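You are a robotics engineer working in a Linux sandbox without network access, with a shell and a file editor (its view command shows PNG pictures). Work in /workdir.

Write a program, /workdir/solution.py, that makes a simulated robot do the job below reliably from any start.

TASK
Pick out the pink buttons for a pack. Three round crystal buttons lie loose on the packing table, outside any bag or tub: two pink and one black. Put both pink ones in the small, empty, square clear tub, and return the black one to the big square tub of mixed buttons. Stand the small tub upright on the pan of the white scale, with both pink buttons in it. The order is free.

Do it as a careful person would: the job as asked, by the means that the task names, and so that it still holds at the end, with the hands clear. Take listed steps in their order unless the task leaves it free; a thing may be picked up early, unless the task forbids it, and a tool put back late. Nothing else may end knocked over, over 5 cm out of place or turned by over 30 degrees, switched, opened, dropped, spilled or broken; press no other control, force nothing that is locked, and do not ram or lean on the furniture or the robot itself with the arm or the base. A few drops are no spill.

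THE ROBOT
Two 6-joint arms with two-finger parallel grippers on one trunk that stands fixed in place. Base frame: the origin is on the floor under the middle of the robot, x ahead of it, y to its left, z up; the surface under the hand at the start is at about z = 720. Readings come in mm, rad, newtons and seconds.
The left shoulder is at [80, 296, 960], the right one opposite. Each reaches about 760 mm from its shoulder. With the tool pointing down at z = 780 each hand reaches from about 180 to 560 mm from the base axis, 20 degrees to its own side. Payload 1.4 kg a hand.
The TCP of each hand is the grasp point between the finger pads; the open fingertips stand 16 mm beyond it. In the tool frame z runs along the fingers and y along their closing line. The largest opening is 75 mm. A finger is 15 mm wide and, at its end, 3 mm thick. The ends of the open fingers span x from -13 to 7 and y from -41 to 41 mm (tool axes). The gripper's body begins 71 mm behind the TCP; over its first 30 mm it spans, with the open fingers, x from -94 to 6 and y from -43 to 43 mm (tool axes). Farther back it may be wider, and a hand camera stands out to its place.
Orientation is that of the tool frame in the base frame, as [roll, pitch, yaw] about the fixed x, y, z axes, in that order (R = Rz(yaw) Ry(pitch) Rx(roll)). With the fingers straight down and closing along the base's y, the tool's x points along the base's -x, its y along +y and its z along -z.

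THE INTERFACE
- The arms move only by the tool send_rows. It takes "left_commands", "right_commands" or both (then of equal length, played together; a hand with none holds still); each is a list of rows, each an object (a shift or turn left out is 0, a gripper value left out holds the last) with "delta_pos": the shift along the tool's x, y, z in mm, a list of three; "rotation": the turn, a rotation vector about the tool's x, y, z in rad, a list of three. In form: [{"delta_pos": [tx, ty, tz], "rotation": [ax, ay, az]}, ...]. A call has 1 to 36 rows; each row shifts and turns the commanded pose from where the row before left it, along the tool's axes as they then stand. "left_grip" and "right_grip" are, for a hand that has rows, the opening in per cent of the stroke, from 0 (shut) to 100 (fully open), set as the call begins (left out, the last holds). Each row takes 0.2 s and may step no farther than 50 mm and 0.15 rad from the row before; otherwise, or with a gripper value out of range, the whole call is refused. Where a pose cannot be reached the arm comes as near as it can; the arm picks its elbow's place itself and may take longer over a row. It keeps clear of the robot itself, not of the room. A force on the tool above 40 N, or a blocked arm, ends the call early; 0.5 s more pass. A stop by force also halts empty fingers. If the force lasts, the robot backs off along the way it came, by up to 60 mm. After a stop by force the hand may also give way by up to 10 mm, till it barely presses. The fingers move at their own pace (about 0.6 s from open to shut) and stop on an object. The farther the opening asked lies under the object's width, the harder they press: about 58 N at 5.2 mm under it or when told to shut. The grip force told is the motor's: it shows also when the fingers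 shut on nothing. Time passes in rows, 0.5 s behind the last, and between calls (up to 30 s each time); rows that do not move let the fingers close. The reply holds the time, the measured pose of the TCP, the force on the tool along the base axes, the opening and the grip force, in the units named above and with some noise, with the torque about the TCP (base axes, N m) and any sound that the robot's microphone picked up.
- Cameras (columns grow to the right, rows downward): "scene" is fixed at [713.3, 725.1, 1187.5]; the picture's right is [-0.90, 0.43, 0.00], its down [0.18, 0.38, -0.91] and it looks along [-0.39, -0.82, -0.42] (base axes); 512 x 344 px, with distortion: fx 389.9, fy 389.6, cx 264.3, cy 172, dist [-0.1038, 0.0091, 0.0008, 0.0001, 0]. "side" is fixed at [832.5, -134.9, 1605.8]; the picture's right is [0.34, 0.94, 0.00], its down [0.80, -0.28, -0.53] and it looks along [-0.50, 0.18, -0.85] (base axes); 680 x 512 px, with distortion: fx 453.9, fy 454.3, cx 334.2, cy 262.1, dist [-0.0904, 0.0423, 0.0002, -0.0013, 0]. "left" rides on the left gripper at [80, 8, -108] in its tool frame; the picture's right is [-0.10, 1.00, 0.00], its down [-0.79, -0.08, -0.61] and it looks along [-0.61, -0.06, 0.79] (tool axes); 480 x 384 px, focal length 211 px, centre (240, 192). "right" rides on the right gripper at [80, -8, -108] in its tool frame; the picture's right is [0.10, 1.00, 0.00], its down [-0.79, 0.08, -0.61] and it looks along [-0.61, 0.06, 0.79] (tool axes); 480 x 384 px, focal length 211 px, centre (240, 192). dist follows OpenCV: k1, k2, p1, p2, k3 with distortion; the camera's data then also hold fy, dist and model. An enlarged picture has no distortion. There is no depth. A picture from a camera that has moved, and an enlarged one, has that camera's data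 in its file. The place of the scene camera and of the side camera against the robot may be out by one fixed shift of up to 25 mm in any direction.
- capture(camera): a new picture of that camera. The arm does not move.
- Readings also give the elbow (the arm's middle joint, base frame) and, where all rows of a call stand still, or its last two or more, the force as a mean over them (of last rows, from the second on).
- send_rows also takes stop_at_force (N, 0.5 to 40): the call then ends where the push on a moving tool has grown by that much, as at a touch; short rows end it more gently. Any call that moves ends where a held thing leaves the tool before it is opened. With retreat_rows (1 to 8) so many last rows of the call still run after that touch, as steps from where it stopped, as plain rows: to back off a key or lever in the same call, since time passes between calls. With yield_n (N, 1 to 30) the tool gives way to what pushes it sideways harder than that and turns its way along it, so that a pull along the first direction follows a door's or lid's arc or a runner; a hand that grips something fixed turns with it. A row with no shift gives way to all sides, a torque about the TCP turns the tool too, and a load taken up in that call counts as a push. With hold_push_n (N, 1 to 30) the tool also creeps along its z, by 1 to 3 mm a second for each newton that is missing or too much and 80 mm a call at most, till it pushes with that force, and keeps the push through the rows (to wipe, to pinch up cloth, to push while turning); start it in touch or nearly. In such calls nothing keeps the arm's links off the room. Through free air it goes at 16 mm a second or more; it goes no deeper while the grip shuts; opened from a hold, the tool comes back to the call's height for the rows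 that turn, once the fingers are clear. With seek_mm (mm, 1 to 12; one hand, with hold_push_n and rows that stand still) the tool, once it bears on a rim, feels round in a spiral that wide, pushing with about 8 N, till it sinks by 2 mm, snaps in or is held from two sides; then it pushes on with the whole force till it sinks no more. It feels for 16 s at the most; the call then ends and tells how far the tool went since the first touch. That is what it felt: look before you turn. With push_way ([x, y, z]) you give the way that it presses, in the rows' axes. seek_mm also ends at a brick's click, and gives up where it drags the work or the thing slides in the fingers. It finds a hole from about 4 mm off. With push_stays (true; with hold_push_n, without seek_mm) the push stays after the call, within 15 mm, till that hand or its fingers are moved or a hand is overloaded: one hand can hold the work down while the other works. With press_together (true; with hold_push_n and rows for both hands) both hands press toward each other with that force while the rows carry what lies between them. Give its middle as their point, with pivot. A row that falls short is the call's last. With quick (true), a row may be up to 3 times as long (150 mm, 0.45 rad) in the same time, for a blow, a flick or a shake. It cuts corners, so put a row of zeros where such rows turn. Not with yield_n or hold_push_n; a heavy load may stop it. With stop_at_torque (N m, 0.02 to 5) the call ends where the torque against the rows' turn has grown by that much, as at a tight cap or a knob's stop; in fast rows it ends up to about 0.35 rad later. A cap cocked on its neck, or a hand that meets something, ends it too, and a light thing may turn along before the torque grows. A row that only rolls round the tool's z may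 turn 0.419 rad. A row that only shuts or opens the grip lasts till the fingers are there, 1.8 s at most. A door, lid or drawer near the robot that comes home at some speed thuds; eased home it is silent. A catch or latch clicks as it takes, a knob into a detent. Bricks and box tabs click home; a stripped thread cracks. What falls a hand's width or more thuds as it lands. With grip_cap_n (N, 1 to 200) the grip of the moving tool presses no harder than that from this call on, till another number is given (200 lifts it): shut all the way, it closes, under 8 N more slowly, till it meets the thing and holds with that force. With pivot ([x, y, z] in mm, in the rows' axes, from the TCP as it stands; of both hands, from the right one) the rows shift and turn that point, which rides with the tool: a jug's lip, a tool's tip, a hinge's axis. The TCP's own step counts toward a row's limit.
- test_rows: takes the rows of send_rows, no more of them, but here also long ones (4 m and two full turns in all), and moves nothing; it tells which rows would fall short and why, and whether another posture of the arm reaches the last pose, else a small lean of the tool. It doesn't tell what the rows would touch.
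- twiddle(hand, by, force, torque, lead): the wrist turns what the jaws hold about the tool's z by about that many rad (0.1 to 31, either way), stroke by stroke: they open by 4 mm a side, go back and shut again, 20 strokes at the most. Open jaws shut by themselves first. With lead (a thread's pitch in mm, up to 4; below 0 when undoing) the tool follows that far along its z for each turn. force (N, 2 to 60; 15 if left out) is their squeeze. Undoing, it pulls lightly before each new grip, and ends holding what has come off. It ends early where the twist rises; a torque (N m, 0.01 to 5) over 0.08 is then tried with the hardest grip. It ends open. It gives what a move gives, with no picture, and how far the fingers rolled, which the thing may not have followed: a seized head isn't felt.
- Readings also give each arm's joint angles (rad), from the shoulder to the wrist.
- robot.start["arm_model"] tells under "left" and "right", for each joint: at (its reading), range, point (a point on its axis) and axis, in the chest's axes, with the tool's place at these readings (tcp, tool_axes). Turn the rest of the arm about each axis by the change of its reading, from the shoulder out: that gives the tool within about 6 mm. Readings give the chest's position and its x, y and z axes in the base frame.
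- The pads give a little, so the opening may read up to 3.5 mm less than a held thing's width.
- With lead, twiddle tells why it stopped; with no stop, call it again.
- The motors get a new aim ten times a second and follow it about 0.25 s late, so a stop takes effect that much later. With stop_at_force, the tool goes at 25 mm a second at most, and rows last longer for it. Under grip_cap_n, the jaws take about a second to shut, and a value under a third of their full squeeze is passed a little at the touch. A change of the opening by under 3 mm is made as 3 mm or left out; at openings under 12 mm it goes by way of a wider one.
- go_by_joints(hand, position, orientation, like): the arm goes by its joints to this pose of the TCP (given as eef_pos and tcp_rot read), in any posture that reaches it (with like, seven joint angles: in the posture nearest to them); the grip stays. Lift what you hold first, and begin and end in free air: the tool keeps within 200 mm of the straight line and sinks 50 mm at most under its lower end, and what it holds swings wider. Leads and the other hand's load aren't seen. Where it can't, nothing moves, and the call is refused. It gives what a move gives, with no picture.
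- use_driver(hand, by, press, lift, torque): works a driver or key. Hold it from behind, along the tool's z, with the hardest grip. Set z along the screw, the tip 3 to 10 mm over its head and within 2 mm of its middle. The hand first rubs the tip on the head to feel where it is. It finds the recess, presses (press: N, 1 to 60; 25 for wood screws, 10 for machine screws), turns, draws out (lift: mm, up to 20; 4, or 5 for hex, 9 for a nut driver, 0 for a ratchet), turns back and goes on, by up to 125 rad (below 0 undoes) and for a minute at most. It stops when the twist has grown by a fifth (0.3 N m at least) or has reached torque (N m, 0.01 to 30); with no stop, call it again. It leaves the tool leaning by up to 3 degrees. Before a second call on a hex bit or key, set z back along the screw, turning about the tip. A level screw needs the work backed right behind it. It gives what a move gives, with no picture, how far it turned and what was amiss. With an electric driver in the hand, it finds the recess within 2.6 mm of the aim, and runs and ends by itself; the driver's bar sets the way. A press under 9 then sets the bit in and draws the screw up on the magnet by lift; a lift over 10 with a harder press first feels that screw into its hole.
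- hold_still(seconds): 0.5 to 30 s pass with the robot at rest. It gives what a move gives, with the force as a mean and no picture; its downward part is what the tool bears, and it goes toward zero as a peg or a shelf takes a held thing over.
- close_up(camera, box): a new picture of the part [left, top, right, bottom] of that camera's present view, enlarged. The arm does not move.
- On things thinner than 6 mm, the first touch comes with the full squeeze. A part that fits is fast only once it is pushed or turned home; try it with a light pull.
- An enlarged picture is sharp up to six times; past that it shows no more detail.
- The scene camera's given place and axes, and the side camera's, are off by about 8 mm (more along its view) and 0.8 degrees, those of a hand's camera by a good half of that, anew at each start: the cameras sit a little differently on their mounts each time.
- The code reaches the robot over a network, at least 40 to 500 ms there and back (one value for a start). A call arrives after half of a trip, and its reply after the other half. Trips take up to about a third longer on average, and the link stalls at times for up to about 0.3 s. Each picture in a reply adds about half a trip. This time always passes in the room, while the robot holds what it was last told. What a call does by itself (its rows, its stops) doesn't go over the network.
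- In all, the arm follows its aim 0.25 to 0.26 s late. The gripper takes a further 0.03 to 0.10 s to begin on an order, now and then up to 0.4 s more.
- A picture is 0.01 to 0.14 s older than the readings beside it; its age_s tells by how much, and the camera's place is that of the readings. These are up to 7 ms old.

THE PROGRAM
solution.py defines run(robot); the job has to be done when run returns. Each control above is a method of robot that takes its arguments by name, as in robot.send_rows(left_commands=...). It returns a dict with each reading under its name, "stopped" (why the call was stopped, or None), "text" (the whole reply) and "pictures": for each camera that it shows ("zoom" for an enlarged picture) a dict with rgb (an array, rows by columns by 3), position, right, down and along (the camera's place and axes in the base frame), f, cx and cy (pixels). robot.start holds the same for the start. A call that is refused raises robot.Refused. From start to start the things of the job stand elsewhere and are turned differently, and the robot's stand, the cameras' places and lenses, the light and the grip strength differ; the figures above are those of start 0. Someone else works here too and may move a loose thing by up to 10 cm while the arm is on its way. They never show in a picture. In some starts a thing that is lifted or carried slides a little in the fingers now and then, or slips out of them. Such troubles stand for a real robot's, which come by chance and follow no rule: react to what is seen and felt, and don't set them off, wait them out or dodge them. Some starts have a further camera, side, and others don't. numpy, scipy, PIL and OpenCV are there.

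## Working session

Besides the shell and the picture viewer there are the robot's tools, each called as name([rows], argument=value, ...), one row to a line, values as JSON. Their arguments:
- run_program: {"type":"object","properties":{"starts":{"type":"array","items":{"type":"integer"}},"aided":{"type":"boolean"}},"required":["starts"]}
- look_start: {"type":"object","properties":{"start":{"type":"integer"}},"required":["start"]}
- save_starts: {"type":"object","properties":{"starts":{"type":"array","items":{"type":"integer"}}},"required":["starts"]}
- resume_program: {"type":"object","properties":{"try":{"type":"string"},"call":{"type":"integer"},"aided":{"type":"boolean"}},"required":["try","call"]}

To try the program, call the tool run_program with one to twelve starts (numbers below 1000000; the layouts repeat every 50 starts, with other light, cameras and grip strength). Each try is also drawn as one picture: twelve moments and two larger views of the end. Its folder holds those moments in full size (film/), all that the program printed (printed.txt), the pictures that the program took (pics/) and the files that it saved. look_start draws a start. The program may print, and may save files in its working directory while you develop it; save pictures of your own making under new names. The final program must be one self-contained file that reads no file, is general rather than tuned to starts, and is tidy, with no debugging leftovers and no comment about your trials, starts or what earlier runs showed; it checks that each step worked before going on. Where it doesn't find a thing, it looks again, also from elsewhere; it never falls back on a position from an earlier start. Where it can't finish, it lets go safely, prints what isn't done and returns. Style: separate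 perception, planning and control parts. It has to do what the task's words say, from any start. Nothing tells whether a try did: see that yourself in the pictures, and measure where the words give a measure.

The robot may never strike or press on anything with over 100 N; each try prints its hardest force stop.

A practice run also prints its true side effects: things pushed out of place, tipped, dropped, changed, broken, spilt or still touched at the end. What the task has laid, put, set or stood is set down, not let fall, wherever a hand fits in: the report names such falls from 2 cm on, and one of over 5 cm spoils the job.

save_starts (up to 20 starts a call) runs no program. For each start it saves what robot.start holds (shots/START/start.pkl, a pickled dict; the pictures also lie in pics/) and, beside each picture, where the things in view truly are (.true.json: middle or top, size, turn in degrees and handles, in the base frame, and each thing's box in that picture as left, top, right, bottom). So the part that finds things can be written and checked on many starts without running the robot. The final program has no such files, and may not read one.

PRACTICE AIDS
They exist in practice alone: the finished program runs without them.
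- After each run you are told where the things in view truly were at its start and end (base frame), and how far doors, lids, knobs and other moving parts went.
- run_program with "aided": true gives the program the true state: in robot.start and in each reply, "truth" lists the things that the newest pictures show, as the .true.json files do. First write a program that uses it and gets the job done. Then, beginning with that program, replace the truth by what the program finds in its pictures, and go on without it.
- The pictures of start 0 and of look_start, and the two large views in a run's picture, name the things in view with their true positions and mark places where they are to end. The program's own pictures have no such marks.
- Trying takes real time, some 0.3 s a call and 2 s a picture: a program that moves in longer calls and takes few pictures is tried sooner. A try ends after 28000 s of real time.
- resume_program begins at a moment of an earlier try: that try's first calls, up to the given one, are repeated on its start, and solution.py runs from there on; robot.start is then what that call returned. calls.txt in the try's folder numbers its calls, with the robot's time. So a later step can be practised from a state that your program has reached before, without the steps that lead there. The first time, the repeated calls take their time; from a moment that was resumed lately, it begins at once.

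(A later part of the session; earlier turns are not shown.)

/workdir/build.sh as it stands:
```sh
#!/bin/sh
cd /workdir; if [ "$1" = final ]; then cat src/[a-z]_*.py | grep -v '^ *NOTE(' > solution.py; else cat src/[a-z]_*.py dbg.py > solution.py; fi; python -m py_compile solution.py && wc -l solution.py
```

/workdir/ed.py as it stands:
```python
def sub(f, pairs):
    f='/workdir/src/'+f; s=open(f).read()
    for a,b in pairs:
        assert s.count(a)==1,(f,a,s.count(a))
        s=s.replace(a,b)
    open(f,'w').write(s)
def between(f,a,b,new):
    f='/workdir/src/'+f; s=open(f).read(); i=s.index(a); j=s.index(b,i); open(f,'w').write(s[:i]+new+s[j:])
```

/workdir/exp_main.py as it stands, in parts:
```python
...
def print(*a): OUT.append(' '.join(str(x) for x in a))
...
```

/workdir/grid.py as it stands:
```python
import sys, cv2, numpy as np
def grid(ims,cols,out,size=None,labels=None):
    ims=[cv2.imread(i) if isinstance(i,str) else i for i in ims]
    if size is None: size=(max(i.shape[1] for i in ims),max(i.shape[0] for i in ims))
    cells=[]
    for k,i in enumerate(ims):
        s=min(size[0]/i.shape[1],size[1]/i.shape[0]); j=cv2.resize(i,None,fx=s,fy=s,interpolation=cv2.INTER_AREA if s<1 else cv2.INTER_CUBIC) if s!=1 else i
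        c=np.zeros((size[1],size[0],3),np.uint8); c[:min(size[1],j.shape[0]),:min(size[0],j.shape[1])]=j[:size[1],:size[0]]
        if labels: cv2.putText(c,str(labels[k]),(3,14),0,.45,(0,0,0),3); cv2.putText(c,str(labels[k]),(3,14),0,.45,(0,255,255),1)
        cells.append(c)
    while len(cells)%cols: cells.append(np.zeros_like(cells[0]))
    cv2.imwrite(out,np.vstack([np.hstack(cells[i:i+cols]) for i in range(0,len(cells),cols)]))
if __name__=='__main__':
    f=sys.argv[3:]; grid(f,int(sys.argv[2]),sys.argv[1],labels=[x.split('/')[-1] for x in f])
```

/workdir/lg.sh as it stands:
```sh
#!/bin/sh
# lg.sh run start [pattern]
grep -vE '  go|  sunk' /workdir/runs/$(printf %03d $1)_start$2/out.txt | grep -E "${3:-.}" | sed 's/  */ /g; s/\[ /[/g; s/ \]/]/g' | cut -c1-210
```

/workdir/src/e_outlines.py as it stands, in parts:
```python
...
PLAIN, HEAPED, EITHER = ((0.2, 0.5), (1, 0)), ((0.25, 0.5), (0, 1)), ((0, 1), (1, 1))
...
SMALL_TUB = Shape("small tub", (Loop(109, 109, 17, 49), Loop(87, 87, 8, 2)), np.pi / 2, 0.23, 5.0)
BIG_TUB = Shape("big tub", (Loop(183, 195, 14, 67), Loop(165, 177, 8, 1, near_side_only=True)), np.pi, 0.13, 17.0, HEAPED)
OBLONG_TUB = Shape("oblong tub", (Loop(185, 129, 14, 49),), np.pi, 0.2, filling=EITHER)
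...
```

```bash
cd /workdir; for s in 33 27; do echo == $s; grep -B16 -A6 SETBACK runs/016_start$s/out.txt | sed 's/  */ /g; s/\[ /[/g; s/ \]/]/g' | cut -c1-200; done
```

```text
== 33
[139] go side=l n=1 to=[223.1 189.9 809. -86.9 6. 0.] d=9.21 miss_before=[1.8 3.8 8.2 -0.5 0.1 0.9]
[141] sight view=26 thing=small tub ok=True at=[206.4 164.2 720.] moved=[0.2 0.3 0.] turned=-0.02
[141] go side=l n=1 to=[223.2 190.2 809. -87. 6. 0.] d=1.33 miss_before=[-0.3 0.2 -1.2 0.2 0. -0.2]
[142] go side=l n=1 to=[223.5 185.4 763.6 -87. 6. 0.] d=45.07 miss_before=[-1.3 1. -0.7 -0. -0.4 -0.2]
[143] go side=l n=1 to=[223.6 183.1 760.8 -87. 6. 0.] d=3.98 miss_before=[0.1 -0.4 0.7 -0.2 0.1 0.2]
[144] sunk sunk=4.59 missed=0.00 limit=7.00
[144] go side=l n=1 to=[223.6 183.1 756.3 -87. 6. 0.] d=3.61 miss_before=[0.2 0.9 -1.1 0.1 -0.1 0.]
[145] sunk sunk=2.56 missed=0.00 limit=7.00
[145] go side=l n=1 to=[223.6 183.1 753.7 -87. 6. 0.] d=3.78 miss_before=[0.7 -1.2 0.9 -0. 0.2 0.2]
[146] sunk sunk=4.41 missed=0.00 limit=7.00
[146] go side=l n=1 to=[223.6 183.1 749.3 -87. 6. 0.] d=3.91 miss_before=[-1. 1.4 -0.9 -0. -0.2 -0.5]
[147] sunk sunk=2.70 missed=0.00 limit=7.00
[147] go side=l n=1 to=[223.6 183.1 746.6 -87. 6. 0.] d=3.71 miss_before=[0. -1.2 0.8 -0. 0.3 0.2]
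[148] sunk sunk=2.87 missed=0.00 limit=7.00
[148] go side=l n=1 to=[223.6 183.1 743.7 -87. 6. 0.] d=3.61 miss_before=[-0.2 -0.9 0.6 0.1 0.1 0.]
[149] sunk sunk=0.60 missed=0.00 limit=7.00
[150] SETBACK why=the left arm was stopped: stopped in row 1 (left hand): the held thing left the tool; the commanded pose is now the measured one
[151] grip side=l asked=[24.] width=23.90
[151] go side=l n=1 to=[223.3 185. 755.7 -86.7 5.4 -0.2] d=12.00 miss_before=[-0.3 1.9 -0. 0.3 -0.6 -0.2]
[152] go side=l n=1 to=[223.2 192.1 830. -86.7 5.4 -0.2] d=74.99 miss_before=[-1.4 1. -0.5 -0.1 -0.2 -0.1]
[153] go side=l n=1 to=[196.8 196.8 904.3 -72.8 10. 0.] d=78.66 miss_before=[0.3 -0.6 0.5 0.1 -0.2 -0.1]
[156] sight view=27 thing=small tub ok=True at=[206.7 164.1 720.] moved=[0.2 -0. 0.] turned=0.04
[156] packed view=27 places=[[33.8 -2.3 5.] [-1.6 -18.7 5.]]
== 27
[124] sunk sunk=0.35 missed=0.00 limit=14.66
[125] sunk sunk=3.07 missed=3.15 limit=14.66
[125] go side=l n=1 to=[489.8 206.4 742.9 -22.3 43. 0.] d=3.69 miss_before=[0.8 -0.9 0.1 -0.2 0.3 -0.3]
[126] sunk sunk=3.10 missed=0.00 limit=14.66
[126] go side=l n=1 to=[489.8 206.4 739.8 -22.3 43. 0.] d=3.74 miss_before=[0.8 1. 0.4 0.3 0.3 0.3]
[127] sunk sunk=3.45 missed=0.00 limit=14.66
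[127] go side=l n=1 to=[489.8 206.4 736.3 -22.3 43. 0.] d=3.62 miss_before=[0.7 -0.6 0. -0.1 -0. -0.]
[128] sunk sunk=1.24 missed=0.00 limit=14.66
[129] sunk sunk=0.30 missed=2.26 limit=14.66
[130] sunk sunk=0.79 missed=5.47 limit=14.66
[131] sunk sunk=0.39 missed=8.18 limit=14.66
[132] sunk sunk=0.17 missed=11.29 limit=14.66
[133] sunk sunk=0.49 missed=14.62 limit=14.66
[134] lower touched=True off=[0.3 -1.2 19.5 -0.4 0.4 -0.3]
[135] straddle view=24 corner=[-8.5 -0.2 1.5] floor=721.53 ahead=-1.35 aside=0.57 window=[-2.4 2.6] size=1.00 score=0.75 angles=[-0.4 0.4 -0.3] tilt=43.38
[136] TRUEBUTTON at=[498.0, 200.0, 723.0]
[136] SETBACK why=the left arm was stopped: stopped in row 1 (left hand): the held thing left the tool; the commanded pose is now the measured one
[137] grip side=l asked=[24.] width=24.10
[137] go side=l n=1 to=[494. 202.9 751.1 -22.7 44.7 -0.3] d=12.00 miss_before=[4.2 -3.5 2.7 -0.4 1.7 -0.3]
[138] go side=l n=1 to=[422.1 233.5 830. -22.7 44.7 -0.3] d=112.43 miss_before=[-1.7 0.8 -3.7 -0. -0.5 -0.1]
[139] grip side=r asked=[24.] width=23.50
[140] grip side=l asked=[28.] width=28.00
[140] go side=l n=1 to=[496. 205.4 853.5 -22.3 10. 0.] d=81.24 miss_before=[0.6 -1.5 0.7 -0.3 -0.3 -0.1]
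```

```bash
cd /workdir; python - <<'E'
from ed import sub
sub('e_outlines.py',[("np.pi, 0.13, 17.0, HEAPED)","np.pi, 0.13, 7.0, HEAPED)")])
E
grep -n "HEAPED)" src/e_outlines.py; ./build.sh; cat t25.py | head -40
```

```text
52:BIG_TUB = Shape("big tub", (Loop(183, 195, 14, 67), Loop(165, 177, 8, 1, near_side_only=True)), np.pi, 0.13, 7.0, HEAPED)
1547 solution.py
from t17 import *
def one(s):
    W,P=world(s); o=f'{s:2d}'
    for b in W.buttons:
        r={h:p.pick(b) for h,p in P.items()}; h=min(r,key=lambda h:r[h][0]); c,g=r[h]
        room=min(P[h].assess(withdrawn(g[None],z),hand_points(28))[1][0] for z in (g[2],770,815))
        o+=f' |{h[0]}{c:5.1f} y{np.degrees(g[3]):4.0f} t{np.degrees(g[4]):3.0f} r{room:3.0f} v{len(P[h].viewpoints(b,248))}'
    o+=' ||'
    for h,p in P.items(): o+=f' {h[0]}{p.deposit(W.things[SMALL_TUB])[0]:4.1f}'
    p=P['left']; c,g=p.deposit(W.things[BIG_TUB]); o+=f' B{c:4.1f} t{np.degrees(g[4]):3.0f} z{lowest_corner(g)[2]-720:.0f}'
    o+=f" T{P['right'].pinch(W.things[SMALL_TUB],W.things[SCALE].place(PAN_CENTRE))[0]:4.1f}"
    return o
if __name__=='__main__':
  with Pool(2) as p:
    for o in p.imap(one,[int(a) for a in sys.argv[1:]] or range(40)): print(o)
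```

```bash
cd /workdir; python t25.py 2>&1 | sed 's/.*||//' | awk '{printf "%s; ", $0} NR%2==0{print ""}' | sed 's/  */ /g'
```

```text
 l 0.5 r 0.6 B 0.8 t 6 z7 T 3.8; l 1.1 r 2.5 B 0.5 t 6 z7 T 4.3; 
 l 0.4 r 1.0 B 2.2 t 24 z7 T 3.4; l 0.5 r 0.7 B 2.1 t 15 z7 T 3.1; 
 l 0.5 r 0.7 B 1.5 t 15 z7 T 3.3; l 0.3 r 2.0 B 2.0 t 15 z7 T 5.0; 
 l 0.5 r 0.5 B 1.8 t 15 z7 T 3.2; l 0.7 r 0.6 B 2.2 t 24 z7 T 3.2; 
 l 0.5 r 1.5 B 2.3 t 24 z7 T 4.1; l 1.7 r 5.0 B 0.8 t 6 z7 T 4.2; 
 l 1.2 r 1.4 B 1.5 t 15 z7 T 3.9; l 0.7 r 0.4 B 1.6 t 15 z7 T 3.3; 
 l 0.6 r 0.7 B 2.9 t 24 z7 T 3.7; l 0.6 r 0.8 B 3.5 t 33 z7 T 3.9; 
 l 0.7 r 0.7 B 2.3 t 15 z7 T 2.9; l 0.9 r 0.8 B 0.6 t 6 z7 T 4.4; 
 l 0.4 r 1.1 B 2.7 t 24 z7 T 3.6; l 0.5 r 1.0 B 1.2 t 6 z7 T 4.3; 
 l 0.7 r 0.8 B 2.1 t 24 z7 T 3.2; l 0.6 r 0.3 B 2.5 t 24 z7 T 4.1; 
 l 0.6 r 0.5 B 0.7 t 6 z7 T 3.3; l 1.1 r 1.5 B 0.6 t 6 z7 T 4.3; 
 l 1.4 r 1.3 B19.1 t 42 z23 T 4.9; l 0.3 r 2.1 B 0.9 t 6 z7 T 4.7; 
 l 0.5 r 0.4 B 1.9 t 15 z7 T 3.7; l 0.7 r 0.9 B 1.5 t 15 z7 T 3.3; 
 l 0.3 r 1.3 B 2.1 t 24 z7 T 3.9; l 0.6 r 1.5 B 2.0 t 24 z7 T 5.0; 
 l 0.8 r 0.5 B 0.8 t 6 z7 T 3.0; l 0.4 r 0.9 B 1.2 t 6 z7 T 3.5; 
 l 0.4 r 0.9 B 1.3 t 6 z7 T 3.1; l 0.4 r 1.5 B 2.4 t 15 z7 T 4.3; 
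 l 0.4 r 0.7 B 1.4 t 15 z7 T 2.9; l 1.3 r 2.9 B 0.9 t 6 z7 T 3.6; 
 l 0.4 r 0.8 B 1.3 t 6 z7 T 3.5; l 0.4 r 1.3 B 3.7 t 33 z7 T 4.4; 
 l 0.4 r 0.8 B 3.1 t 33 z7 T 3.8; l 0.6 r 0.9 B10.3 t 42 z7 T 4.4; 
 l 0.5 r 0.8 B 0.5 t 6 z7 T 4.2; l 0.7 r 0.7 B 0.5 t 6 z7 T 3.9; 
```

run_program(starts=[52,53,54,55,56,57,60,61])

```text
start 52: the program ran to its end; ended at 279 s after 242 calls; force stops 0; side effects: none; picture: runs/020_start52/film.png
truly, at the start (base frame, mm): crystal button middle [390.0, 339.0, 723.0], turned -144.0 degrees; small tub middle [273.0, 132.0, 745.0], turned -147.0 degrees; crystal button middle [403.0, -29.0, 723.0], turned 7.0 degrees; button scale pan top [528.0, -180.0, 738.0], turned -90.0 degrees; crystal button middle [567.0, 340.0, 723.0], turned 36.0 degrees; square tub middle [613.0, 64.0, 754.0], turned -178.0 degrees; button scale tare button middle [424.0, -235.0, 739.0], slid to -0.0 (shut 0.0, open 2.0); button scale middle [510.0, -180.0, 729.0], turned -90.0 degrees; lilac crystal button middle [603.0, 287.0, 723.0], turned -6.0 degrees; lilac crystal button middle [534.0, 474.0, 729.0], turned 42.0 degrees; lilac crystal button middle [614.0, 261.0, 723.0], turned 26.0 degrees; lilac crystal button middle [616.0, 280.0, 723.0], turned 4.0 degrees; lilac crystal button middle [617.0, 296.0, 723.0], turned -76.0 degrees; narrow zip bag of seven lilac buttons middle [554.0, 488.0, 735.0], its own corners [[507.0, 511.0, 730.0], [510.0, 459.0, 729.0], [603.0, 464.0, 738.0], [599.0, 517.0, 739.0]], 100% lying open; lilac crystal button middle [628.0, 268.0, 723.0], turned 86.0 degrees; lilac crystal button middle [631.0, 301.0, 723.0], turned -36.0 degrees
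truly, at the end (base frame, mm): crystal button middle [540.0, -164.0, 745.0], turned 110.0 degrees; small tub middle [530.0, -176.0, 763.0], turned 174.0 degrees; crystal button middle [509.0, -171.0, 745.0], turned 15.0 degrees; button scale pan top [528.0, -180.0, 738.0], turned -90.0 degrees; crystal button middle [575.0, 90.0, 727.0], turned 5.0 degrees; square tub middle [613.0, 64.0, 754.0], turned -178.0 degrees; button scale tare button middle [424.0, -235.0, 739.0], slid to -0.0 (shut 0.0, open 2.0); lilac crystal button middle [534.0, 474.0, 729.0], turned 42.0 degrees; narrow zip bag of seven lilac buttons middle [554.0, 488.0, 735.0], its own corners [[507.0, 511.0, 730.0], [510.0, 459.0, 729.0], [603.0, 464.0, 738.0], [599.0, 517.0, 739.0]], 100% lying open; narrow zip bag of lilac buttons and one blue middle [558.0, 488.0, 727.0], its own corners [[606.0, 464.0, 729.0], [603.0, 517.0, 729.0], [510.0, 512.0, 726.0], [513.0, 459.0, 725.0]], 100% lying open; narrow zip bag of eight lilac buttons middle [550.0, 542.0, 734.0], its own corners [[597.0, 518.0, 728.0], [594.0, 571.0, 729.0], [502.0, 566.0, 738.0], [505.0, 513.0, 737.0]], 100% lying open; oblong tub middle [552.0, 542.0, 745.0], turned -87.0 degrees; narrow zip bag of blue buttons middle [553.0, 542.0, 727.0], its own corners [[505.0, 566.0, 729.0], [508.0, 513.0, 729.0], [601.0, 519.0, 726.0], [598.0, 571.0, 726.0]], 100% lying open; lilac crystal button middle [535.0, 586.0, 730.0], turned -35.0 degrees; lilac crystal button middle [535.0, 610.0, 729.0], turned -73.0 degrees; narrow zip bag of lilac buttons and one teal middle [552.0, 597.0, 734.0], its own corners [[505.0, 621.0, 729.0], [508.0, 569.0, 730.0], [601.0, 574.0, 737.0], [597.0, 627.0, 737.0]], 100% lying open
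truly, parts that move: button scale tare button slides from 0 (shut) to 2 (open) mm: -0 at the start, -0 to -0 on the way, -0 at the end
Done.

start 53: the program ran to its end; ended at 364 s after 251 calls; force stops 0; side effects: none; picture: runs/020_start53/film.png
truly, at the start (base frame, mm): crystal button middle [502.0, 237.0, 723.0], turned -130.0 degrees; small tub middle [263.0, 38.0, 745.0], turned 163.0 degrees; crystal button middle [263.0, -75.0, 723.0], turned -127.0 degrees; button scale pan top [528.0, -230.0, 738.0], turned -90.0 degrees; crystal button middle [419.0, 118.0, 723.0], turned 38.0 degrees; square tub middle [591.0, -6.0, 754.0], turned 16.0 degrees; button scale tare button middle [424.0, -285.0, 739.0], slid to -0.0 (shut 0.0, open 2.0); button scale middle [510.0, -230.0, 729.0], turned -90.0 degrees; crystal button middle [523.0, 484.0, 727.0], turned -24.0 degrees; lilac crystal button middle [524.0, 449.0, 728.0], turned 55.0 degrees; crystal button middle [524.0, 499.0, 727.0], turned -37.0 degrees; lilac crystal button middle [522.0, 534.0, 728.0], turned -72.0 degrees; lilac crystal button middle [525.0, 434.0, 728.0], turned 84.0 degrees; lilac crystal button middle [534.0, 424.0, 729.0], turned 42.0 degrees; lilac crystal button middle [538.0, 450.0, 730.0], turned 84.0 degrees; crystal button middle [538.0, 501.0, 727.0], turned -80.0 degrees
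truly, at the end (base frame, mm): crystal button middle [557.0, -233.0, 745.0], turned 102.0 degrees; small tub middle [531.0, -229.0, 763.0], turned 79.0 degrees; crystal button middle [517.0, -228.0, 745.0], turned 141.0 degrees; button scale pan top [528.0, -230.0, 738.0], turned -90.0 degrees; crystal button middle [556.0, 73.0, 733.0], turned -31.0 degrees; square tub middle [573.0, 20.0, 754.0], turned 21.0 degrees; button scale tare button middle [424.0, -285.0, 739.0], slid to -0.0 (shut 0.0, open 2.0); lilac crystal button middle [524.0, 449.0, 728.0], turned 55.0 degrees; lilac crystal button middle [525.0, 434.0, 728.0], turned 84.0 degrees; crystal button middle [523.0, 484.0, 727.0], turned -24.0 degrees; crystal button middle [524.0, 499.0, 727.0], turned -37.0 degrees; lilac crystal button middle [534.0, 424.0, 729.0], turned 42.0 degrees; lilac crystal button middle [538.0, 450.0, 730.0], turned 84.0 degrees; lilac crystal button middle [539.0, 437.0, 729.0], turned -66.0 degrees; lilac crystal button middle [522.0, 534.0, 728.0], turned -72.0 degrees; lilac crystal button middle [548.0, 426.0, 732.0], turned -13.0 degrees
truly, parts that move: button scale tare button slides from 0 (shut) to 2 (open) mm: -0 at the start, -0 to -0 on the way, -0 at the end
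Done.

start 54: the program ran to its end; ended at 394 s after 395 calls; force stops 0; side effects: none; picture: runs/020_start54/film.png
truly, at the start (base frame, mm): crystal button middle [547.0, 155.0, 723.0], turned 94.0 degrees; small tub middle [353.0, 32.0, 745.0], turned 96.0 degrees; crystal button middle [277.0, -163.0, 723.0], turned -30.0 degrees; button scale pan top [528.0, -180.0, 738.0], turned -90.0 degrees; crystal button middle [477.0, 176.0, 723.0], turned -50.0 degrees; square tub middle [566.0, 27.0, 754.0], turned -90.0 degrees; button scale tare button middle [424.0, -235.0, 739.0], slid to -0.0 (shut 0.0, open 2.0); button scale middle [510.0, -180.0, 729.0], turned -90.0 degrees; lilac crystal button middle [524.0, 499.0, 728.0], turned 55.0 degrees; lilac crystal button middle [525.0, 484.0, 728.0], turned 84.0 degrees; crystal button middle [523.0, 534.0, 727.0], turned -24.0 degrees; lilac crystal button middle [534.0, 474.0, 729.0], turned 42.0 degrees; crystal button middle [524.0, 549.0, 727.0], turned -37.0 degrees; lilac crystal button middle [538.0, 500.0, 730.0], turned 84.0 degrees; lilac crystal button middle [522.0, 584.0, 728.0], turned -72.0 degrees; lilac crystal button middle [548.0, 476.0, 732.0], turned -13.0 degrees
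truly, at the end (base frame, mm): crystal button middle [538.0, 123.0, 723.0], turned 27.0 degrees; small tub middle [534.0, -178.0, 763.0], turned 84.0 degrees; crystal button middle [526.0, -176.0, 745.0], turned -20.0 degrees; button scale pan top [528.0, -180.0, 738.0], turned -90.0 degrees; crystal button middle [524.0, 45.0, 728.0], turned -63.0 degrees; square tub middle [566.0, 27.0, 754.0], turned -90.0 degrees; button scale tare button middle [424.0, -235.0, 739.0], slid to -0.0 (shut 0.0, open 2.0); lilac crystal button middle [525.0, 484.0, 728.0], turned 84.0 degrees; lilac crystal button middle [524.0, 499.0, 728.0], turned 55.0 degrees; lilac crystal button middle [534.0, 474.0, 729.0], turned 42.0 degrees; crystal button middle [523.0, 534.0, 727.0], turned -24.0 degrees; lilac crystal button middle [538.0, 500.0, 730.0], turned 84.0 degrees; lilac crystal button middle [548.0, 476.0, 732.0], turned -13.0 degrees; crystal button middle [524.0, 549.0, 727.0], turned -37.0 degrees; narrow zip bag of seven lilac buttons middle [554.0, 488.0, 735.0], its own corners [[507.0, 511.0, 730.0], [510.0, 459.0, 729.0], [603.0, 464.0, 738.0], [599.0, 517.0, 739.0]], 100% lying open; lilac crystal button middle [551.0, 495.0, 732.0], turned -43.0 degrees
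truly, parts that move: button scale tare button slides from 0 (shut) to 2 (open) mm: -0 at the start, -0 to -0 on the way, -0 at the end
Setback: the fingers missed the pink button.
Setback: the left arm was stopped: stopped in row 9 (left hand): the held thing left the tool; the commanded pose is now the measured one.
Setback: the pink button does not show in the small tub.
Setback: the fingers missed the pink button.
Setback: the left hand cannot get at the pink button.
Setback: the left hand cannot get at the pink button.
Setback: the left hand cannot get at the pink button.
Setback: the left hand cannot get at the pink button.
Setback: the left hand cannot get at the pink button.
Setback: the left hand cannot get at the pink button.
Not done: a pink button is not in the small tub.

start 55: the program ran to its end; ended at 389 s after 249 calls; force stops 0; side effects: none; picture: runs/020_start55/film.png
truly, at the start (base frame, mm): crystal button middle [382.0, 366.0, 723.0], turned -112.0 degrees; small tub middle [327.0, 192.0, 745.0], turned 7.0 degrees; crystal button middle [423.0, -164.0, 723.0], turned 177.0 degrees; button scale pan top [578.0, -130.0, 738.0], turned -90.0 degrees; crystal button middle [512.0, 308.0, 723.0], turned 173.0 degrees; square tub middle [637.0, 116.0, 754.0], turned 21.0 degrees; button scale tare button middle [474.0, -185.0, 739.0], slid to -0.0 (shut 0.0, open 2.0); button scale middle [560.0, -130.0, 729.0], turned -90.0 degrees
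truly, at the end (base frame, mm): crystal button middle [572.0, -117.0, 745.0], turned -168.0 degrees; small tub middle [581.0, -129.0, 763.0], turned -53.0 degrees; crystal button middle [592.0, -145.0, 745.0], turned -173.0 degrees; button scale pan top [578.0, -130.0, 738.0], turned -90.0 degrees; crystal button middle [583.0, 172.0, 735.0], turned 158.0 degrees; square tub middle [634.0, 120.0, 754.0], turned 20.0 degrees; button scale tare button middle [474.0, -185.0, 739.0], slid to -0.0 (shut 0.0, open 2.0); narrow zip bag of seven lilac buttons middle [604.0, 538.0, 735.0], its own corners [[557.0, 561.0, 730.0], [560.0, 509.0, 729.0], [653.0, 514.0, 738.0], [649.0, 567.0, 739.0]], 100% lying open; narrow zip bag of lilac buttons and one blue middle [608.0, 538.0, 727.0], its own corners [[656.0, 514.0, 729.0], [653.0, 567.0, 729.0], [560.0, 562.0, 726.0], [563.0, 509.0, 725.0]], 100% lying open
truly, parts that move: button scale tare button slides from 0 (shut) to 2 (open) mm: -0 at the start, -0 to -0 on the way, -0 at the end
Done.

start 56: the program ran to its end; ended at 341 s after 248 calls; force stops 0; side effects: none; picture: runs/020_start56/film.png
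truly, at the start (base frame, mm): crystal button middle [552.0, 314.0, 723.0], turned 34.0 degrees; small tub middle [347.0, 8.0, 745.0], turned 88.0 degrees; crystal button middle [251.0, -211.0, 723.0], turned 104.0 degrees; button scale pan top [528.0, -230.0, 738.0], turned -90.0 degrees; crystal button middle [416.0, 241.0, 723.0], turned 95.0 degrees; square tub middle [586.0, 35.0, 754.0], turned -49.0 degrees; button scale tare button middle [424.0, -285.0, 739.0], slid to -0.0 (shut 0.0, open 2.0); button scale middle [510.0, -230.0, 729.0], turned -90.0 degrees; crystal button middle [523.0, 484.0, 727.0], turned -24.0 degrees; lilac crystal button middle [524.0, 449.0, 728.0], turned 55.0 degrees; lilac crystal button middle [525.0, 434.0, 728.0], turned 84.0 degrees; lilac crystal button middle [534.0, 424.0, 729.0], turned 42.0 degrees; lilac crystal button middle [538.0, 450.0, 730.0], turned 84.0 degrees; lilac crystal button middle [539.0, 437.0, 729.0], turned -66.0 degrees; narrow zip bag of eight lilac buttons middle [550.0, 492.0, 734.0], its own corners [[597.0, 468.0, 728.0], [594.0, 521.0, 729.0], [502.0, 516.0, 738.0], [505.0, 463.0, 737.0]], 100% lying open; oblong tub middle [552.0, 492.0, 745.0], turned -87.0 degrees
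truly, at the end (base frame, mm): crystal button middle [517.0, -231.0, 745.0], turned -51.0 degrees; small tub middle [525.0, -231.0, 763.0], turned 28.0 degrees; crystal button middle [526.0, -202.0, 745.0], turned 3.0 degrees; button scale pan top [528.0, -230.0, 738.0], turned -90.0 degrees; crystal button middle [544.0, 42.0, 730.0], turned 62.0 degrees; square tub middle [586.0, 35.0, 754.0], turned -48.0 degrees; button scale tare button middle [424.0, -285.0, 739.0], slid to -0.0 (shut 0.0, open 2.0); lilac crystal button middle [524.0, 449.0, 728.0], turned 55.0 degrees; lilac crystal button middle [525.0, 434.0, 728.0], turned 84.0 degrees; crystal button middle [523.0, 484.0, 727.0], turned -24.0 degrees; lilac crystal button middle [534.0, 424.0, 729.0], turned 42.0 degrees; lilac crystal button middle [538.0, 450.0, 730.0], turned 84.0 degrees; lilac crystal button middle [539.0, 437.0, 729.0], turned -66.0 degrees; lilac crystal button middle [548.0, 426.0, 732.0], turned -13.0 degrees; narrow zip bag of seven lilac buttons middle [554.0, 438.0, 735.0], its own corners [[507.0, 461.0, 730.0], [510.0, 409.0, 729.0], [603.0, 414.0, 738.0], [599.0, 467.0, 739.0]], 100% lying open; lilac crystal button middle [551.0, 445.0, 732.0], turned -43.0 degrees
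truly, parts that move: button scale tare button slides from 0 (shut) to 2 (open) mm: -0 at the start, -0 to -0 on the way, -0 at the end
Done.

start 57: the program ran to its end; ended at 308 s after 264 calls; force stops 0; side effects: none; picture: runs/020_start57/film.png
truly, at the start (base frame, mm): crystal button middle [572.0, 230.0, 723.0], turned -69.0 degrees; small tub middle [405.0, 3.0, 745.0], turned -42.0 degrees; crystal button middle [321.0, -116.0, 723.0], turned -124.0 degrees; button scale pan top [528.0, -230.0, 738.0], turned -90.0 degrees; crystal button middle [425.0, 135.0, 723.0], turned 80.0 degrees; square tub middle [618.0, 66.0, 754.0], turned -176.0 degrees; button scale tare button middle [424.0, -285.0, 739.0], slid to -0.0 (shut 0.0, open 2.0); button scale middle [510.0, -230.0, 729.0], turned -90.0 degrees; crystal button middle [523.0, 484.0, 727.0], turned -24.0 degrees; lilac crystal button middle [524.0, 449.0, 728.0], turned 55.0 degrees; crystal button middle [524.0, 499.0, 727.0], turned -37.0 degrees; lilac crystal button middle [522.0, 534.0, 728.0], turned -72.0 degrees; lilac crystal button middle [525.0, 434.0, 728.0], turned 84.0 degrees; crystal button middle [522.0, 560.0, 728.0], turned -18.0 degrees; lilac crystal button middle [529.0, 548.0, 728.0], turned -48.0 degrees; lilac crystal button middle [538.0, 450.0, 730.0], turned 84.0 degrees
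truly, at the end (base frame, mm): crystal button middle [520.0, -207.0, 745.0], turned -100.0 degrees; small tub middle [531.0, -228.0, 763.0], turned -62.0 degrees; crystal button middle [522.0, -231.0, 745.0], turned -136.0 degrees; button scale pan top [528.0, -230.0, 738.0], turned -90.0 degrees; crystal button middle [582.0, 88.0, 731.0], turned -53.0 degrees; square tub middle [618.0, 66.0, 754.0], turned -176.0 degrees; button scale tare button middle [424.0, -285.0, 739.0], slid to -0.0 (shut 0.0, open 2.0); lilac crystal button middle [524.0, 449.0, 728.0], turned 55.0 degrees; lilac crystal button middle [525.0, 434.0, 728.0], turned 84.0 degrees; crystal button middle [523.0, 484.0, 727.0], turned -24.0 degrees; crystal button middle [524.0, 499.0, 727.0], turned -37.0 degrees; lilac crystal button middle [534.0, 424.0, 729.0], turned 42.0 degrees; lilac crystal button middle [538.0, 450.0, 730.0], turned 84.0 degrees; lilac crystal button middle [522.0, 534.0, 728.0], turned -72.0 degrees; lilac crystal button middle [548.0, 426.0, 732.0], turned -13.0 degrees; lilac crystal button middle [551.0, 445.0, 732.0], turned -43.0 degrees
truly, parts that move: button scale tare button slides from 0 (shut) to 2 (open) mm: -0 at the start, -0 to -0 on the way, -0 at the end
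Done.

start 60: the program ran to its end; ended at 357 s after 253 calls; force stops 0; side effects: none; picture: runs/020_start60/film.png
truly, at the start (base frame, mm): crystal button middle [388.0, 259.0, 723.0], turned 161.0 degrees; small tub middle [232.0, 158.0, 745.0], turned 147.0 degrees; crystal button middle [225.0, 3.0, 723.0], turned 53.0 degrees; button scale pan top [528.0, -130.0, 738.0], turned -90.0 degrees; crystal button middle [677.0, 261.0, 723.0], turned 87.0 degrees; square tub middle [601.0, 90.0, 754.0], turned -83.0 degrees; button scale tare button middle [424.0, -185.0, 739.0], slid to -0.0 (shut 0.0, open 2.0); button scale middle [510.0, -130.0, 729.0], turned -90.0 degrees; lilac crystal button middle [603.0, 337.0, 723.0], turned -6.0 degrees; lilac crystal button middle [614.0, 311.0, 723.0], turned 26.0 degrees; lilac crystal button middle [616.0, 330.0, 723.0], turned 4.0 degrees; lilac crystal button middle [617.0, 346.0, 723.0], turned -76.0 degrees; lilac crystal button middle [628.0, 318.0, 723.0], turned 86.0 degrees; small zip bag middle [634.0, 337.0, 724.0], its own corners [[582.0, 346.0, 725.0], [607.0, 292.0, 725.0], [687.0, 327.0, 722.0], [662.0, 382.0, 721.0]], 100% lying open; lilac crystal button middle [631.0, 351.0, 723.0], turned -36.0 degrees; lilac crystal button middle [636.0, 337.0, 723.0], turned -86.0 degrees
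truly, at the end (base frame, mm): crystal button middle [531.0, -140.0, 745.0], turned 30.0 degrees; small tub middle [533.0, -126.0, 763.0], turned 90.0 degrees; crystal button middle [555.0, -129.0, 745.0], turned 3.0 degrees; button scale pan top [528.0, -130.0, 738.0], turned -90.0 degrees; crystal button middle [561.0, 122.0, 738.0], turned -124.0 degrees; square tub middle [601.0, 90.0, 754.0], turned -83.0 degrees; button scale tare button middle [424.0, -185.0, 739.0], slid to -0.0 (shut 0.0, open 2.0); lilac crystal button middle [538.0, 550.0, 730.0], turned 84.0 degrees; narrow zip bag of seven lilac buttons middle [554.0, 538.0, 735.0], its own corners [[507.0, 561.0, 730.0], [510.0, 509.0, 729.0], [603.0, 514.0, 738.0], [599.0, 567.0, 739.0]], 100% lying open; narrow zip bag of lilac buttons and one blue middle [558.0, 538.0, 727.0], its own corners [[606.0, 514.0, 729.0], [603.0, 567.0, 729.0], [510.0, 562.0, 726.0], [513.0, 509.0, 725.0]], 100% lying open; narrow zip bag of eight lilac buttons middle [550.0, 592.0, 734.0], its own corners [[597.0, 568.0, 728.0], [594.0, 621.0, 729.0], [502.0, 616.0, 738.0], [505.0, 563.0, 737.0]], 100% lying open; oblong tub middle [552.0, 592.0, 745.0], turned -87.0 degrees; narrow zip bag of blue buttons middle [553.0, 592.0, 727.0], its own corners [[505.0, 616.0, 729.0], [508.0, 563.0, 729.0], [601.0, 569.0, 726.0], [598.0, 621.0, 726.0]], 100% lying open; lilac crystal button middle [553.0, 636.0, 734.0], turned 51.0 degrees; narrow zip bag of lilac buttons and one teal middle [552.0, 647.0, 734.0], its own corners [[505.0, 671.0, 729.0], [508.0, 619.0, 730.0], [601.0, 624.0, 737.0], [597.0, 677.0, 737.0]], 100% lying open
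truly, parts that move: button scale tare button slides from 0 (shut) to 2 (open) mm: -0 at the start, -0 to -0 on the way, -0 at the end
Done.

start 61: the program ran to its end; ended at 294 s after 264 calls; force stops 0; side effects: none; picture: runs/020_start61/film.png
truly, at the start (base frame, mm): crystal button middle [574.0, 341.0, 723.0], turned 29.0 degrees; small tub middle [358.0, -57.0, 745.0], turned 51.0 degrees; crystal button middle [360.0, -208.0, 723.0], turned 28.0 degrees; button scale pan top [578.0, -230.0, 738.0], turned -90.0 degrees; crystal button middle [614.0, 190.0, 723.0], turned -15.0 degrees; square tub middle [586.0, 39.0, 754.0], turned -90.0 degrees; button scale tare button middle [474.0, -285.0, 739.0], slid to -0.0 (shut 0.0, open 2.0); button scale middle [560.0, -230.0, 729.0], turned -90.0 degrees; lilac crystal button middle [653.0, 237.0, 723.0], turned -6.0 degrees; lilac crystal button middle [664.0, 211.0, 723.0], turned 26.0 degrees
truly, at the end (base frame, mm): crystal button middle [576.0, -211.0, 745.0], turned -15.0 degrees; small tub middle [580.0, -227.0, 763.0], turned 58.0 degrees; crystal button middle [576.0, -238.0, 745.0], turned 58.0 degrees; button scale pan top [578.0, -230.0, 738.0], turned -90.0 degrees; crystal button middle [552.0, 100.0, 738.0], turned -10.0 degrees; square tub middle [585.0, 43.0, 754.0], turned -91.0 degrees; button scale tare button middle [474.0, -285.0, 739.0], slid to -0.0 (shut 0.0, open 2.0); lilac crystal button middle [574.0, 449.0, 728.0], turned 55.0 degrees; lilac crystal button middle [575.0, 434.0, 728.0], turned 84.0 degrees; crystal button middle [573.0, 484.0, 727.0], turned -24.0 degrees; crystal button middle [574.0, 499.0, 727.0], turned -37.0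 degrees; lilac crystal button middle [584.0, 424.0, 729.0], turned 42.0 degrees; lilac crystal button middle [588.0, 450.0, 730.0], turned 84.0 degrees; lilac crystal button middle [589.0, 437.0, 729.0], turned -66.0 degrees; lilac crystal button middle [598.0, 426.0, 732.0], turned -13.0 degrees; crystal button middle [591.0, 484.0, 727.0], turned 5.0 degrees
truly, parts that move: button scale tare button slides from 0 (shut) to 2 (open) mm: -0 at the start, -0 to -0 on the way, -0 at the end
Done.
```

```bash
cd /workdir; ./lg.sh 20 54 'survey|straddle|set_down|grip side=l asked=.0|lower|SETBACK|TEXT|sight.*pink' | cut -c1-200; echo; ./lg.sh 20 53 'sight.*big|set_down|lower' | tail -8;  grep -B34 'set_down' runs/020_start53/out.txt | tail -35 | sed 's/  */ /g; s/\[ /[/g; s/ \]/]/g' | cut -c1-150
```

```text
[50] survey 0scale=[523. -185. -0. 7.] 1small tub=[365. 31. 6. 8.] 2big tub=[572. 25. 180. 9.] 3pink button=[287. -166. 0. 6.] 4pink button=[560. 155. 0. 3.] 5black button=[490. 176. 0. 8.]
[54] sight view=16 thing=pink button ok=True at=[287.1 -165.9 720.] moved=[0.1 0.3 0.] turned=0.00
[56] sight view=17 thing=pink button ok=True at=[287.1 -165.7 720.] moved=[-0. 0.2 0.] turned=0.00
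[67] lower touched=True off=[0.7 0.4 23.3 -0. -0.1 0.1]
[68] straddle view=18 corner=[-3. -4.1 5.3] floor=725.32 ahead=2.05 aside=-1.04 window=[-0.3 12.] size=0.94 score=0.92 angles=[-0. -0.1 0.1] tilt=7.95
[80] lower touched=True off=[-1. 0.2 23.2 0.2 -0.4 0.2]
[81] straddle view=19 corner=[-5.7 -7.5 5.2] floor=725.19 ahead=6.66 aside=-0.37 window=[-0.3 12.] size=0.94 score=0.92 angles=[0.2 -0.4 0.2] tilt=7.63
[99] lower touched=True off=[3.5 2.5 16.7 -0.1 0.7 -0.6]
[99] set_down corner=[-9.9 -3. 7.7] opening=12.70
[110] sight view=22 thing=pink button ok=True at=[559.6 153.1 720.] moved=[-0.1 -1.1 0.] turned=0.00
[112] sight view=23 thing=pink button ok=True at=[559.9 153.6 720.] moved=[0.3 0.5 0.] turned=0.00
[127] lower touched=True off=[-1.3 -0. 22. 0.1 0.9 -1.]
[128] straddle view=24 corner=[-1.6 -0.1 4.1] floor=724.12 ahead=-9.67 aside=2.43 window=[-2.4 2.6] size=0.94 score=0.57 angles=[0.1 0.9 -1.] tilt=43.91
[145] lower touched=True off=[-2.5 -0.5 22.1 0.4 1.1 -1.4]
[146] straddle view=25 corner=[-2.6 9. 4.3] floor=724.12 ahead=-2.40 aside=2.99 window=[-2.4 2.6] size=0.92 score=0.56 angles=[0.4 1.1 -1.4] tilt=44.14
[162] lower touched=True off=[2.4 -0.3 22.3 0.3 0.3 0.3]
[163] straddle view=26 corner=[2.7 11.4 4.3] floor=724.12 ahead=1.78 aside=-3.12 window=[-2.4 2.6] size=0.98 score=0.60 angles=[0.3 0.3 0.3] tilt=43.31
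[164] grip side=l asked=[0.] width=0.00
[164] SETBACK why=the fingers missed the pink button
[171] sight view=27 thing=pink button ok=True at=[562.3 148.2 720.] moved=[2.4 -5.3 0.] turned=0.00
[173] sight view=28 thing=pink button ok=True at=[562.7 148.5 720.] moved=[0.4 0.3 0.] turned=0.00
[188] lower touched=True off=[1.5 -0.8 22.2 0.5 0.9 -0.4]
[189] straddle view=29 corner=[1.5 -0.9 4.3] floor=724.30 ahead=-9.93 aside=-1.58 window=[-2.4 2.6] size=0.96 score=0.57 angles=[0.5 0.9 -0.4] tilt=43.86
[205] lower touched=True off=[1.5 -0.3 22.3 0.1 1.3 -0.]
[206] straddle view=30 corner=[0.8 8.4 4.4] floor=724.30 ahead=-2.26 aside=-0.90 window=[-2.4 2.6] size=0.94 score=0.55 angles=[0.1 1.3 -0.] tilt=44.33
[221] lower touched=True off=[0.3 -2. 22.2 0.1 0.7 -0.1]
[222] straddle view=31 corner=[0.1 8.6 4.3] floor=724.26 ahead=-0.44 aside=-0.61 window=[-2.4 2.6] size=0.96 score=0.56 angles=[0.1 0.7 -0.1] tilt=43.71
[223] grip side=l asked=[0.] width=12.40
[226] SETBACK why=the left arm was stopped: stopped in row 9 (left hand): the held thing left the tool; the commanded pose is now the measured one
[241] SETBACK why=the pink button does not show in the small tub
[245] sight view=36 thing=pink button ok=True at=[516.2 159.4 720.] moved=[40.8 8.4 0.] turned=0.00
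[247] sight view=37 thing=pink button ok=True at=[516.5 160.1 720.] moved=[0.2 0.8 0.] turned=0.00
[262] lower touched=True off=[-0.1 0.4 19.1 -0.1 0.8 -1.2]
[263] straddle view=38 corner=[-0.4 0.2 1.2] floor=721.17 ahead=-7.33 aside=0.95 window=[-2.4 2.6] size=0.94 score=0.72 angles=[-0.1 0.8 -1.2] tilt=43.80
[278] lower touched=True off=[2.2 -0.3 18.7 0.3 1.3 -0.2]
[279] straddle view=39 corner=[-1.3 6.4 0.9] floor=720.86 ahead=-0.48 aside=-2.03 window=[-2.4 2.6] size=0.96 score=0.68 angles=[0.3 1.3 -0.2] tilt=44.25
[280] grip side=l asked=[0.] width=0.00
[280] SETBACK why=the fingers missed the pink button
[287] sight view=40 thing=pink button ok=True at=[549.9 120.2 720.] moved=[33.4 -39.9 0.] turned=0.00
[287] SETBACK why=the left hand cannot get at the pink button
[290] sight view=41 thing=pink button ok=True at=[550.2 120. 720.] moved=[0.3 -0.2 0.] turned=0.00
[290] SETBACK why=the left hand cannot get at the pink button
[293] sight view=42 thing=pink button ok=True at=[550.6 120.2 720.] moved=[0.3 0.1 0.] turned=0.00
[293] SETBACK why=the left hand cannot get at the pink button
[296] sight view=43 thing=pink button ok=True at=[550.7 120.5 720.] moved=[0.2 0.3 0.] turned=0.00
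[296] SETBACK why=the left hand cannot get at the pink button
[299] sight view=44 thing=pink button ok=True at=[550.8 120.7 720.] moved=[0.1 0.2 0.] turned=0.00
[299] SETBACK why=the left hand cannot get at the pink button
[302] sight view=45 thing=pink button ok=True at=[550.9 121. 720.] moved=[0.1 0.3 0.] turned=0.00
[302] SETBACK why=the left hand cannot get at the pink button
[322] lower touched=True off=[-0.2 0.6 20.2 -0. -0.3 0.]
[323] straddle view=48 corner=[-6.1 1.2 2.2] floor=722.23 ahead=5.68 aside=-0.77 window=[-0.3 12.] size=0.92 score=0.91 angles=[-0. -0.3 0.] tilt=7.73
[324] grip side=l asked=[0.] width=13.00
[344] lower touched=True off=[8.1 -5.6 3.8 -0.2 2.5 0.1]
[344] set_down corner=[27.8 -28.9 10.7] opening=13.00
[384] lower touched=True off=[3.2 -0.7 29.3 -0.1 0.6 0.1]

[145] lower touched=True off=[0.1 -0.4 18.3 -0.1 -0.1 -0.1]
[145] set_down corner=[-17.4 1.1 9.3] opening=13.40
[172] lower touched=True off=[0.6 1. 18.8 0.2 0.1 -0.2]
[178] sight view=30 thing=big tub ok=True at=[583.9 -9.1 720.] moved=[0.1 0.8 0.] turned=0.31
[200] lower touched=False off=[10.1 -8.3 0.4 -0.5 3.1 0.1]
[200] set_down corner=[6.7 55.9 7.5] opening=12.80
[207] sight view=31 thing=big tub ok=True at=[565.6 15.6 720.] moved=[-18.4 24.6 0.] turned=5.37
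[240] lower touched=True off=[1. -0.8 27.6 -0.2 0.2 0.6]
[173] straddle view=29 corner=[-5.1 0.7 0.8] floor=720.82 ahead=4.72 aside=-1.69 window=[-0.4 12.] size=0.94 score=0.92 angles=[0.2 0.1 -0.2] tilt=8.1
[174] grip side=l asked=[0.] width=12.80
[174] go side=l n=1 to=[415.1 117. 749.3 2.9 8.1 -0.1] d=12.00 miss_before=[0.7 0.8 1.4 0.2 0.1 -0.1]
[175] go side=l n=1 to=[405.7 116.6 815. 2.9 8.1 -0.1] d=75.53 miss_before=[-3.5 1.5 -9.6 0.2 -0.8 0.4]
[176] go side=l n=1 to=[533.8 73.4 827. -30.6 24. 0.] d=132.09 miss_before=[3. -1.5 2.4 -0. 0.4 -0.4]
[178] sight view=30 thing=big tub ok=True at=[583.9 -9.1 720.] moved=[0.1 0.8 0.] turned=0.31
[178] go side=l n=1 to=[533.4 74. 827. -30.3 24. 0.] d=3.69 miss_before=[1.1 -0.2 3.3 -0.1 0.5 0.5]
[179] go side=l n=1 to=[556.7 60.4 766.5 -30.3 24. 0.] d=65.96 miss_before=[0.6 -0.5 0. -0.1 0.2 -0.1]
[180] go side=l n=1 to=[565.1 55.4 770.3 -30.3 24. 0.] d=6.56 miss_before=[4. -1.6 7.4 0. 1.1 -0.2]
[181] sunk sunk=6.33 missed=0.00 limit=18.72
[181] go side=l n=1 to=[565.1 55.4 764. -30.3 24. 0.] d=3.60 miss_before=[-0.8 -0.3 -2.8 0. -0.2 0.1]
[182] sunk sunk=2.01 missed=0.00 limit=18.72
[182] go side=l n=1 to=[565.1 55.4 762. -30.3 24. 0.] d=3.73 miss_before=[0.8 1. 1.5 0.3 -0.2 -0.]
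[183] sunk sunk=0.69 missed=1.49 limit=18.72
[184] sunk sunk=0.59 missed=4.29 limit=18.72
[185] sunk sunk=0.41 missed=7.20 limit=18.72
[186] sunk sunk=1.69 missed=10.29 limit=18.72
[187] sunk sunk=1.29 missed=12.10 limit=18.72
[188] sunk sunk=1.41 missed=14.31 limit=18.72
[189] sunk sunk=2.11 missed=16.40 limit=18.72
[189] go side=l n=1 to=[565.1 55.4 753.8 -30.3 24. 0.] d=9.44 miss_before=[6.7 -5.7 -4.7 -0.2 2.2 -0.]
[190] sunk sunk=1.19 missed=0.00 limit=18.72
[191] sunk sunk=0.69 missed=2.31 limit=18.72
[192] sunk sunk=1.31 missed=5.12 limit=18.72
[193] sunk sunk=2.50 missed=7.31 limit=18.72
[193] go side=l n=1 to=[565.1 55.4 748.1 -30.3 24. 0.] d=12.07 miss_before=[10.2 -5.4 -2.2 -0.2 2.2 0.4]
[194] sunk sunk=0.00 missed=0.00 limit=18.72
[195] sunk sunk=0.30 missed=3.50 limit=18.72
[196] sunk sunk=0.20 missed=6.70 limit=18.72
[197] sunk sunk=0.60 missed=9.99 limit=18.72
[198] sunk sunk=1.21 missed=12.90 limit=18.72
[199] sunk sunk=1.19 missed=15.18 limit=18.72
[200] sunk sunk=3.52 missed=17.49 limit=18.72
[200] lower touched=False off=[10.1 -8.3 0.4 -0.5 3.1 0.1]
[200] set_down corner=[6.7 55.9 7.5] opening=12.80
```

```bash
cd /workdir; cat sv.py | head -40; python sv.py 20 54 23 26 31 39 >/dev/null 2>&1; python - <<'E'
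import glob,re
rows=[]
for f in sorted(glob.glob('/workdir/runs/*/out.txt')):
    L=[l for l in open(f) if re.search(r'straddle|grip side|SETBACK|set_down',l)]
    for i,l in enumerate(L):
        if 'straddle' in l and i+1<len(L) and 'straddle' not in L[i+1]:
            m=re.search(r'ahead=(\S+) aside=(\S+).*angles=\[(.*)\] tilt=(\S+)',l)
            if not m: continue
            t=float(m[4]); nxt=' '.join(L[i+1:i+3])
            if 'does not show' in L[i+1] or 'settle' in L[i+1]: continue
            w=re.search(r'width=(\S+)',L[i+1]); bad='SETBACK' in nxt
            if abs(t)>10 or bad: rows.append((t,f.split('/')[3],m[1],m[2],m[3].split()[-1],w[1] if w else '-', ('BAD '+re.search(r'why=(.*)',nxt)[1][:48]) if bad else ''))
            else: rows.append(None)
print(rows.count(None),'low-tilt ok')
for r in sorted(filter(None,rows)): print(*r)
E
```

```text
"""sv.py run start views... : show logged views with the believed things drawn in"""
from dev import *
from grid import grid
def logged(run,s):
    st,L=pickle.load(open(f'runs/{int(run):03d}_start{s}/views.pkl','rb')); return st,L
def mkview(st,l,errors=None):
    m=ArmModel(st,l['side']); m.errors=l['errors'] if errors is None else errors; return HandView(l['picture'],m,l['joints'],l['opening'])
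SH={s.name:s for s in(SMALL_TUB,BIG_TUB,SCALE,OBLONG_TUB)}
if __name__=='__main__':
    st,L=logged(*sys.argv[1:3]); ims=[];lab=[]
    for k in map(int,sys.argv[3:]):
        l=L[k]; v=mkview(st,l); im=v.rgb[...,::-1].copy()
        for n,(p,y) in l['things'].items(): draw(im,v,Thing(SH[n],p,y))
        for n,p in l['buttons']: q=v.project(p+2.5*UP); cv2.circle(im,(int(q[0]),int(q[1])),14,(0,255,0),1)
        if im.shape[1]<900: im=np.hstack([im,np.zeros_like(im)]) if any(L[int(j)]['picture']['rgb'].shape[1]>900 for j in sys.argv[3:]) else im
        ims.append(im); lab.append(f"{k} {l['side']} call {l['call']} "+str(np.r_[v.tcp,np.degrees(pose_of(v.tcp,v.tool)[3:])].round()))
    wide=ims[0].shape[1]>900
    grid(ims,2 if wide else 3,'v/a.png',size=(720,288) if wide else (480,384),labels=lab)
58 low-tilt ok
-33.9 015_start33 -1.27 2.77 -0.1 12.60 
-33.85 015_start33 -0.21 1.81 -0. 13.00 
-33.79 016_start33 0.41 -0.27 0.4 12.90 
-33.46 015_start32 1.99 -0.10 -0.1 12.70 
-28.4 013_start32 -1.83 0.21 -0. 13.00 
-20.2 016_start1 -3.67 1.70 -0.1 12.60 
-20.19 015_start8 -3.00 0.05 0.2 13.00 
-19.85 015_start1 -2.83 1.76 -0.3 12.60 
6.97 015_start21 8.02 -1.40 0.1 12.50 BAD the small tub does not show from near by
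7.42 015_start21 4.84 0.13 0.1 12.90 BAD the small tub does not show from near by
7.63 015_start21 5.00 -2.08 -0. 12.50 BAD the small tub does not show from near by
7.75 015_start21 5.00 -1.35 0. 12.50 BAD the small tub does not show from near by
7.93 015_start21 4.43 -1.62 0. 12.50 BAD the small tub does not show from near by
7.97 013_start32 2.73 -0.09 -0.1 13.00 BAD the left arm was stopped: stopped in row 1 (left
7.98 013_start32 2.04 -0.36 0. - BAD the left arm was stopped: stopped in row 1 (left
8.02 015_start21 4.93 -0.57 -0. 12.50 BAD the small tub does not show from near by
8.05 015_start21 4.89 -1.50 0.1 12.50 BAD the small tub does not show from near by
8.09 015_start21 5.88 -0.87 -0.1 12.50 BAD the small tub does not show from near by
8.11 013_start32 0.95 0.41 -0.1 - BAD the left arm was stopped: stopped in row 1 (left
8.31 015_start21 2.86 -0.79 0. 12.50 BAD the small tub does not show from near by
12.65 016_start33 4.58 -0.31 -0.1 13.20 
12.79 020_start61 3.65 0.54 0. 13.20 
12.96 020_start55 2.57 -1.99 -0. 12.70 
13.02 015_start33 3.19 -0.57 0.1 - BAD the left arm was stopped: stopped in row 4 (left
13.65 020_start57 3.42 -0.14 0. 13.20 
17.73 020_start53 4.34 -0.13 -0.1 13.40 
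17.75 015_start1 3.15 -0.81 0.1 12.80 
18.07 013_start38 2.30 -0.71 0. 12.90 
18.11 016_start1 1.56 -0.50 -0. 12.60 
18.16 013_start22 3.48 -0.54 -0.1 13.00 
23.37 020_start61 0.79 2.03 -0. 12.60 
32.73 020_start60 -0.15 -0.83 0. 11.60 
32.75 013_start22 1.58 0.33 0. 12.80 
32.96 015_start37 1.44 0.40 -0. 13.30 
37.63 015_start18 1.61 -0.17 0. 12.40 
38.01 013_start31 0.91 -0.39 -0.5 12.50 
38.05 013_start36 -0.49 0.18 -0.1 12.70 
38.13 013_start37 -1.08 -2.26 0. 13.30 
43.07 013_start27 0.77 0.15 -0.2 13.20 
43.31 020_start54 1.78 -3.12 0.3 0.00 BAD the fingers missed the pink button
43.38 016_start27 -1.35 0.57 -0.3 - BAD the left arm was stopped: stopped in row 1 (left
43.47 016_start33 -0.55 -1.15 -0.1 12.90 BAD the left arm was stopped: stopped in row 1 (left
43.71 020_start54 -0.44 -0.61 -0.1 12.40 BAD the left arm was stopped: stopped in row 9 (left
44.2 016_start27 -2.04 -0.73 -0.5 12.60 
44.25 020_start54 -0.48 -2.03 -0.2 0.00 BAD the fingers missed the pink button
44.37 015_start33 -1.36 -1.21 -0.6 12.50 
```

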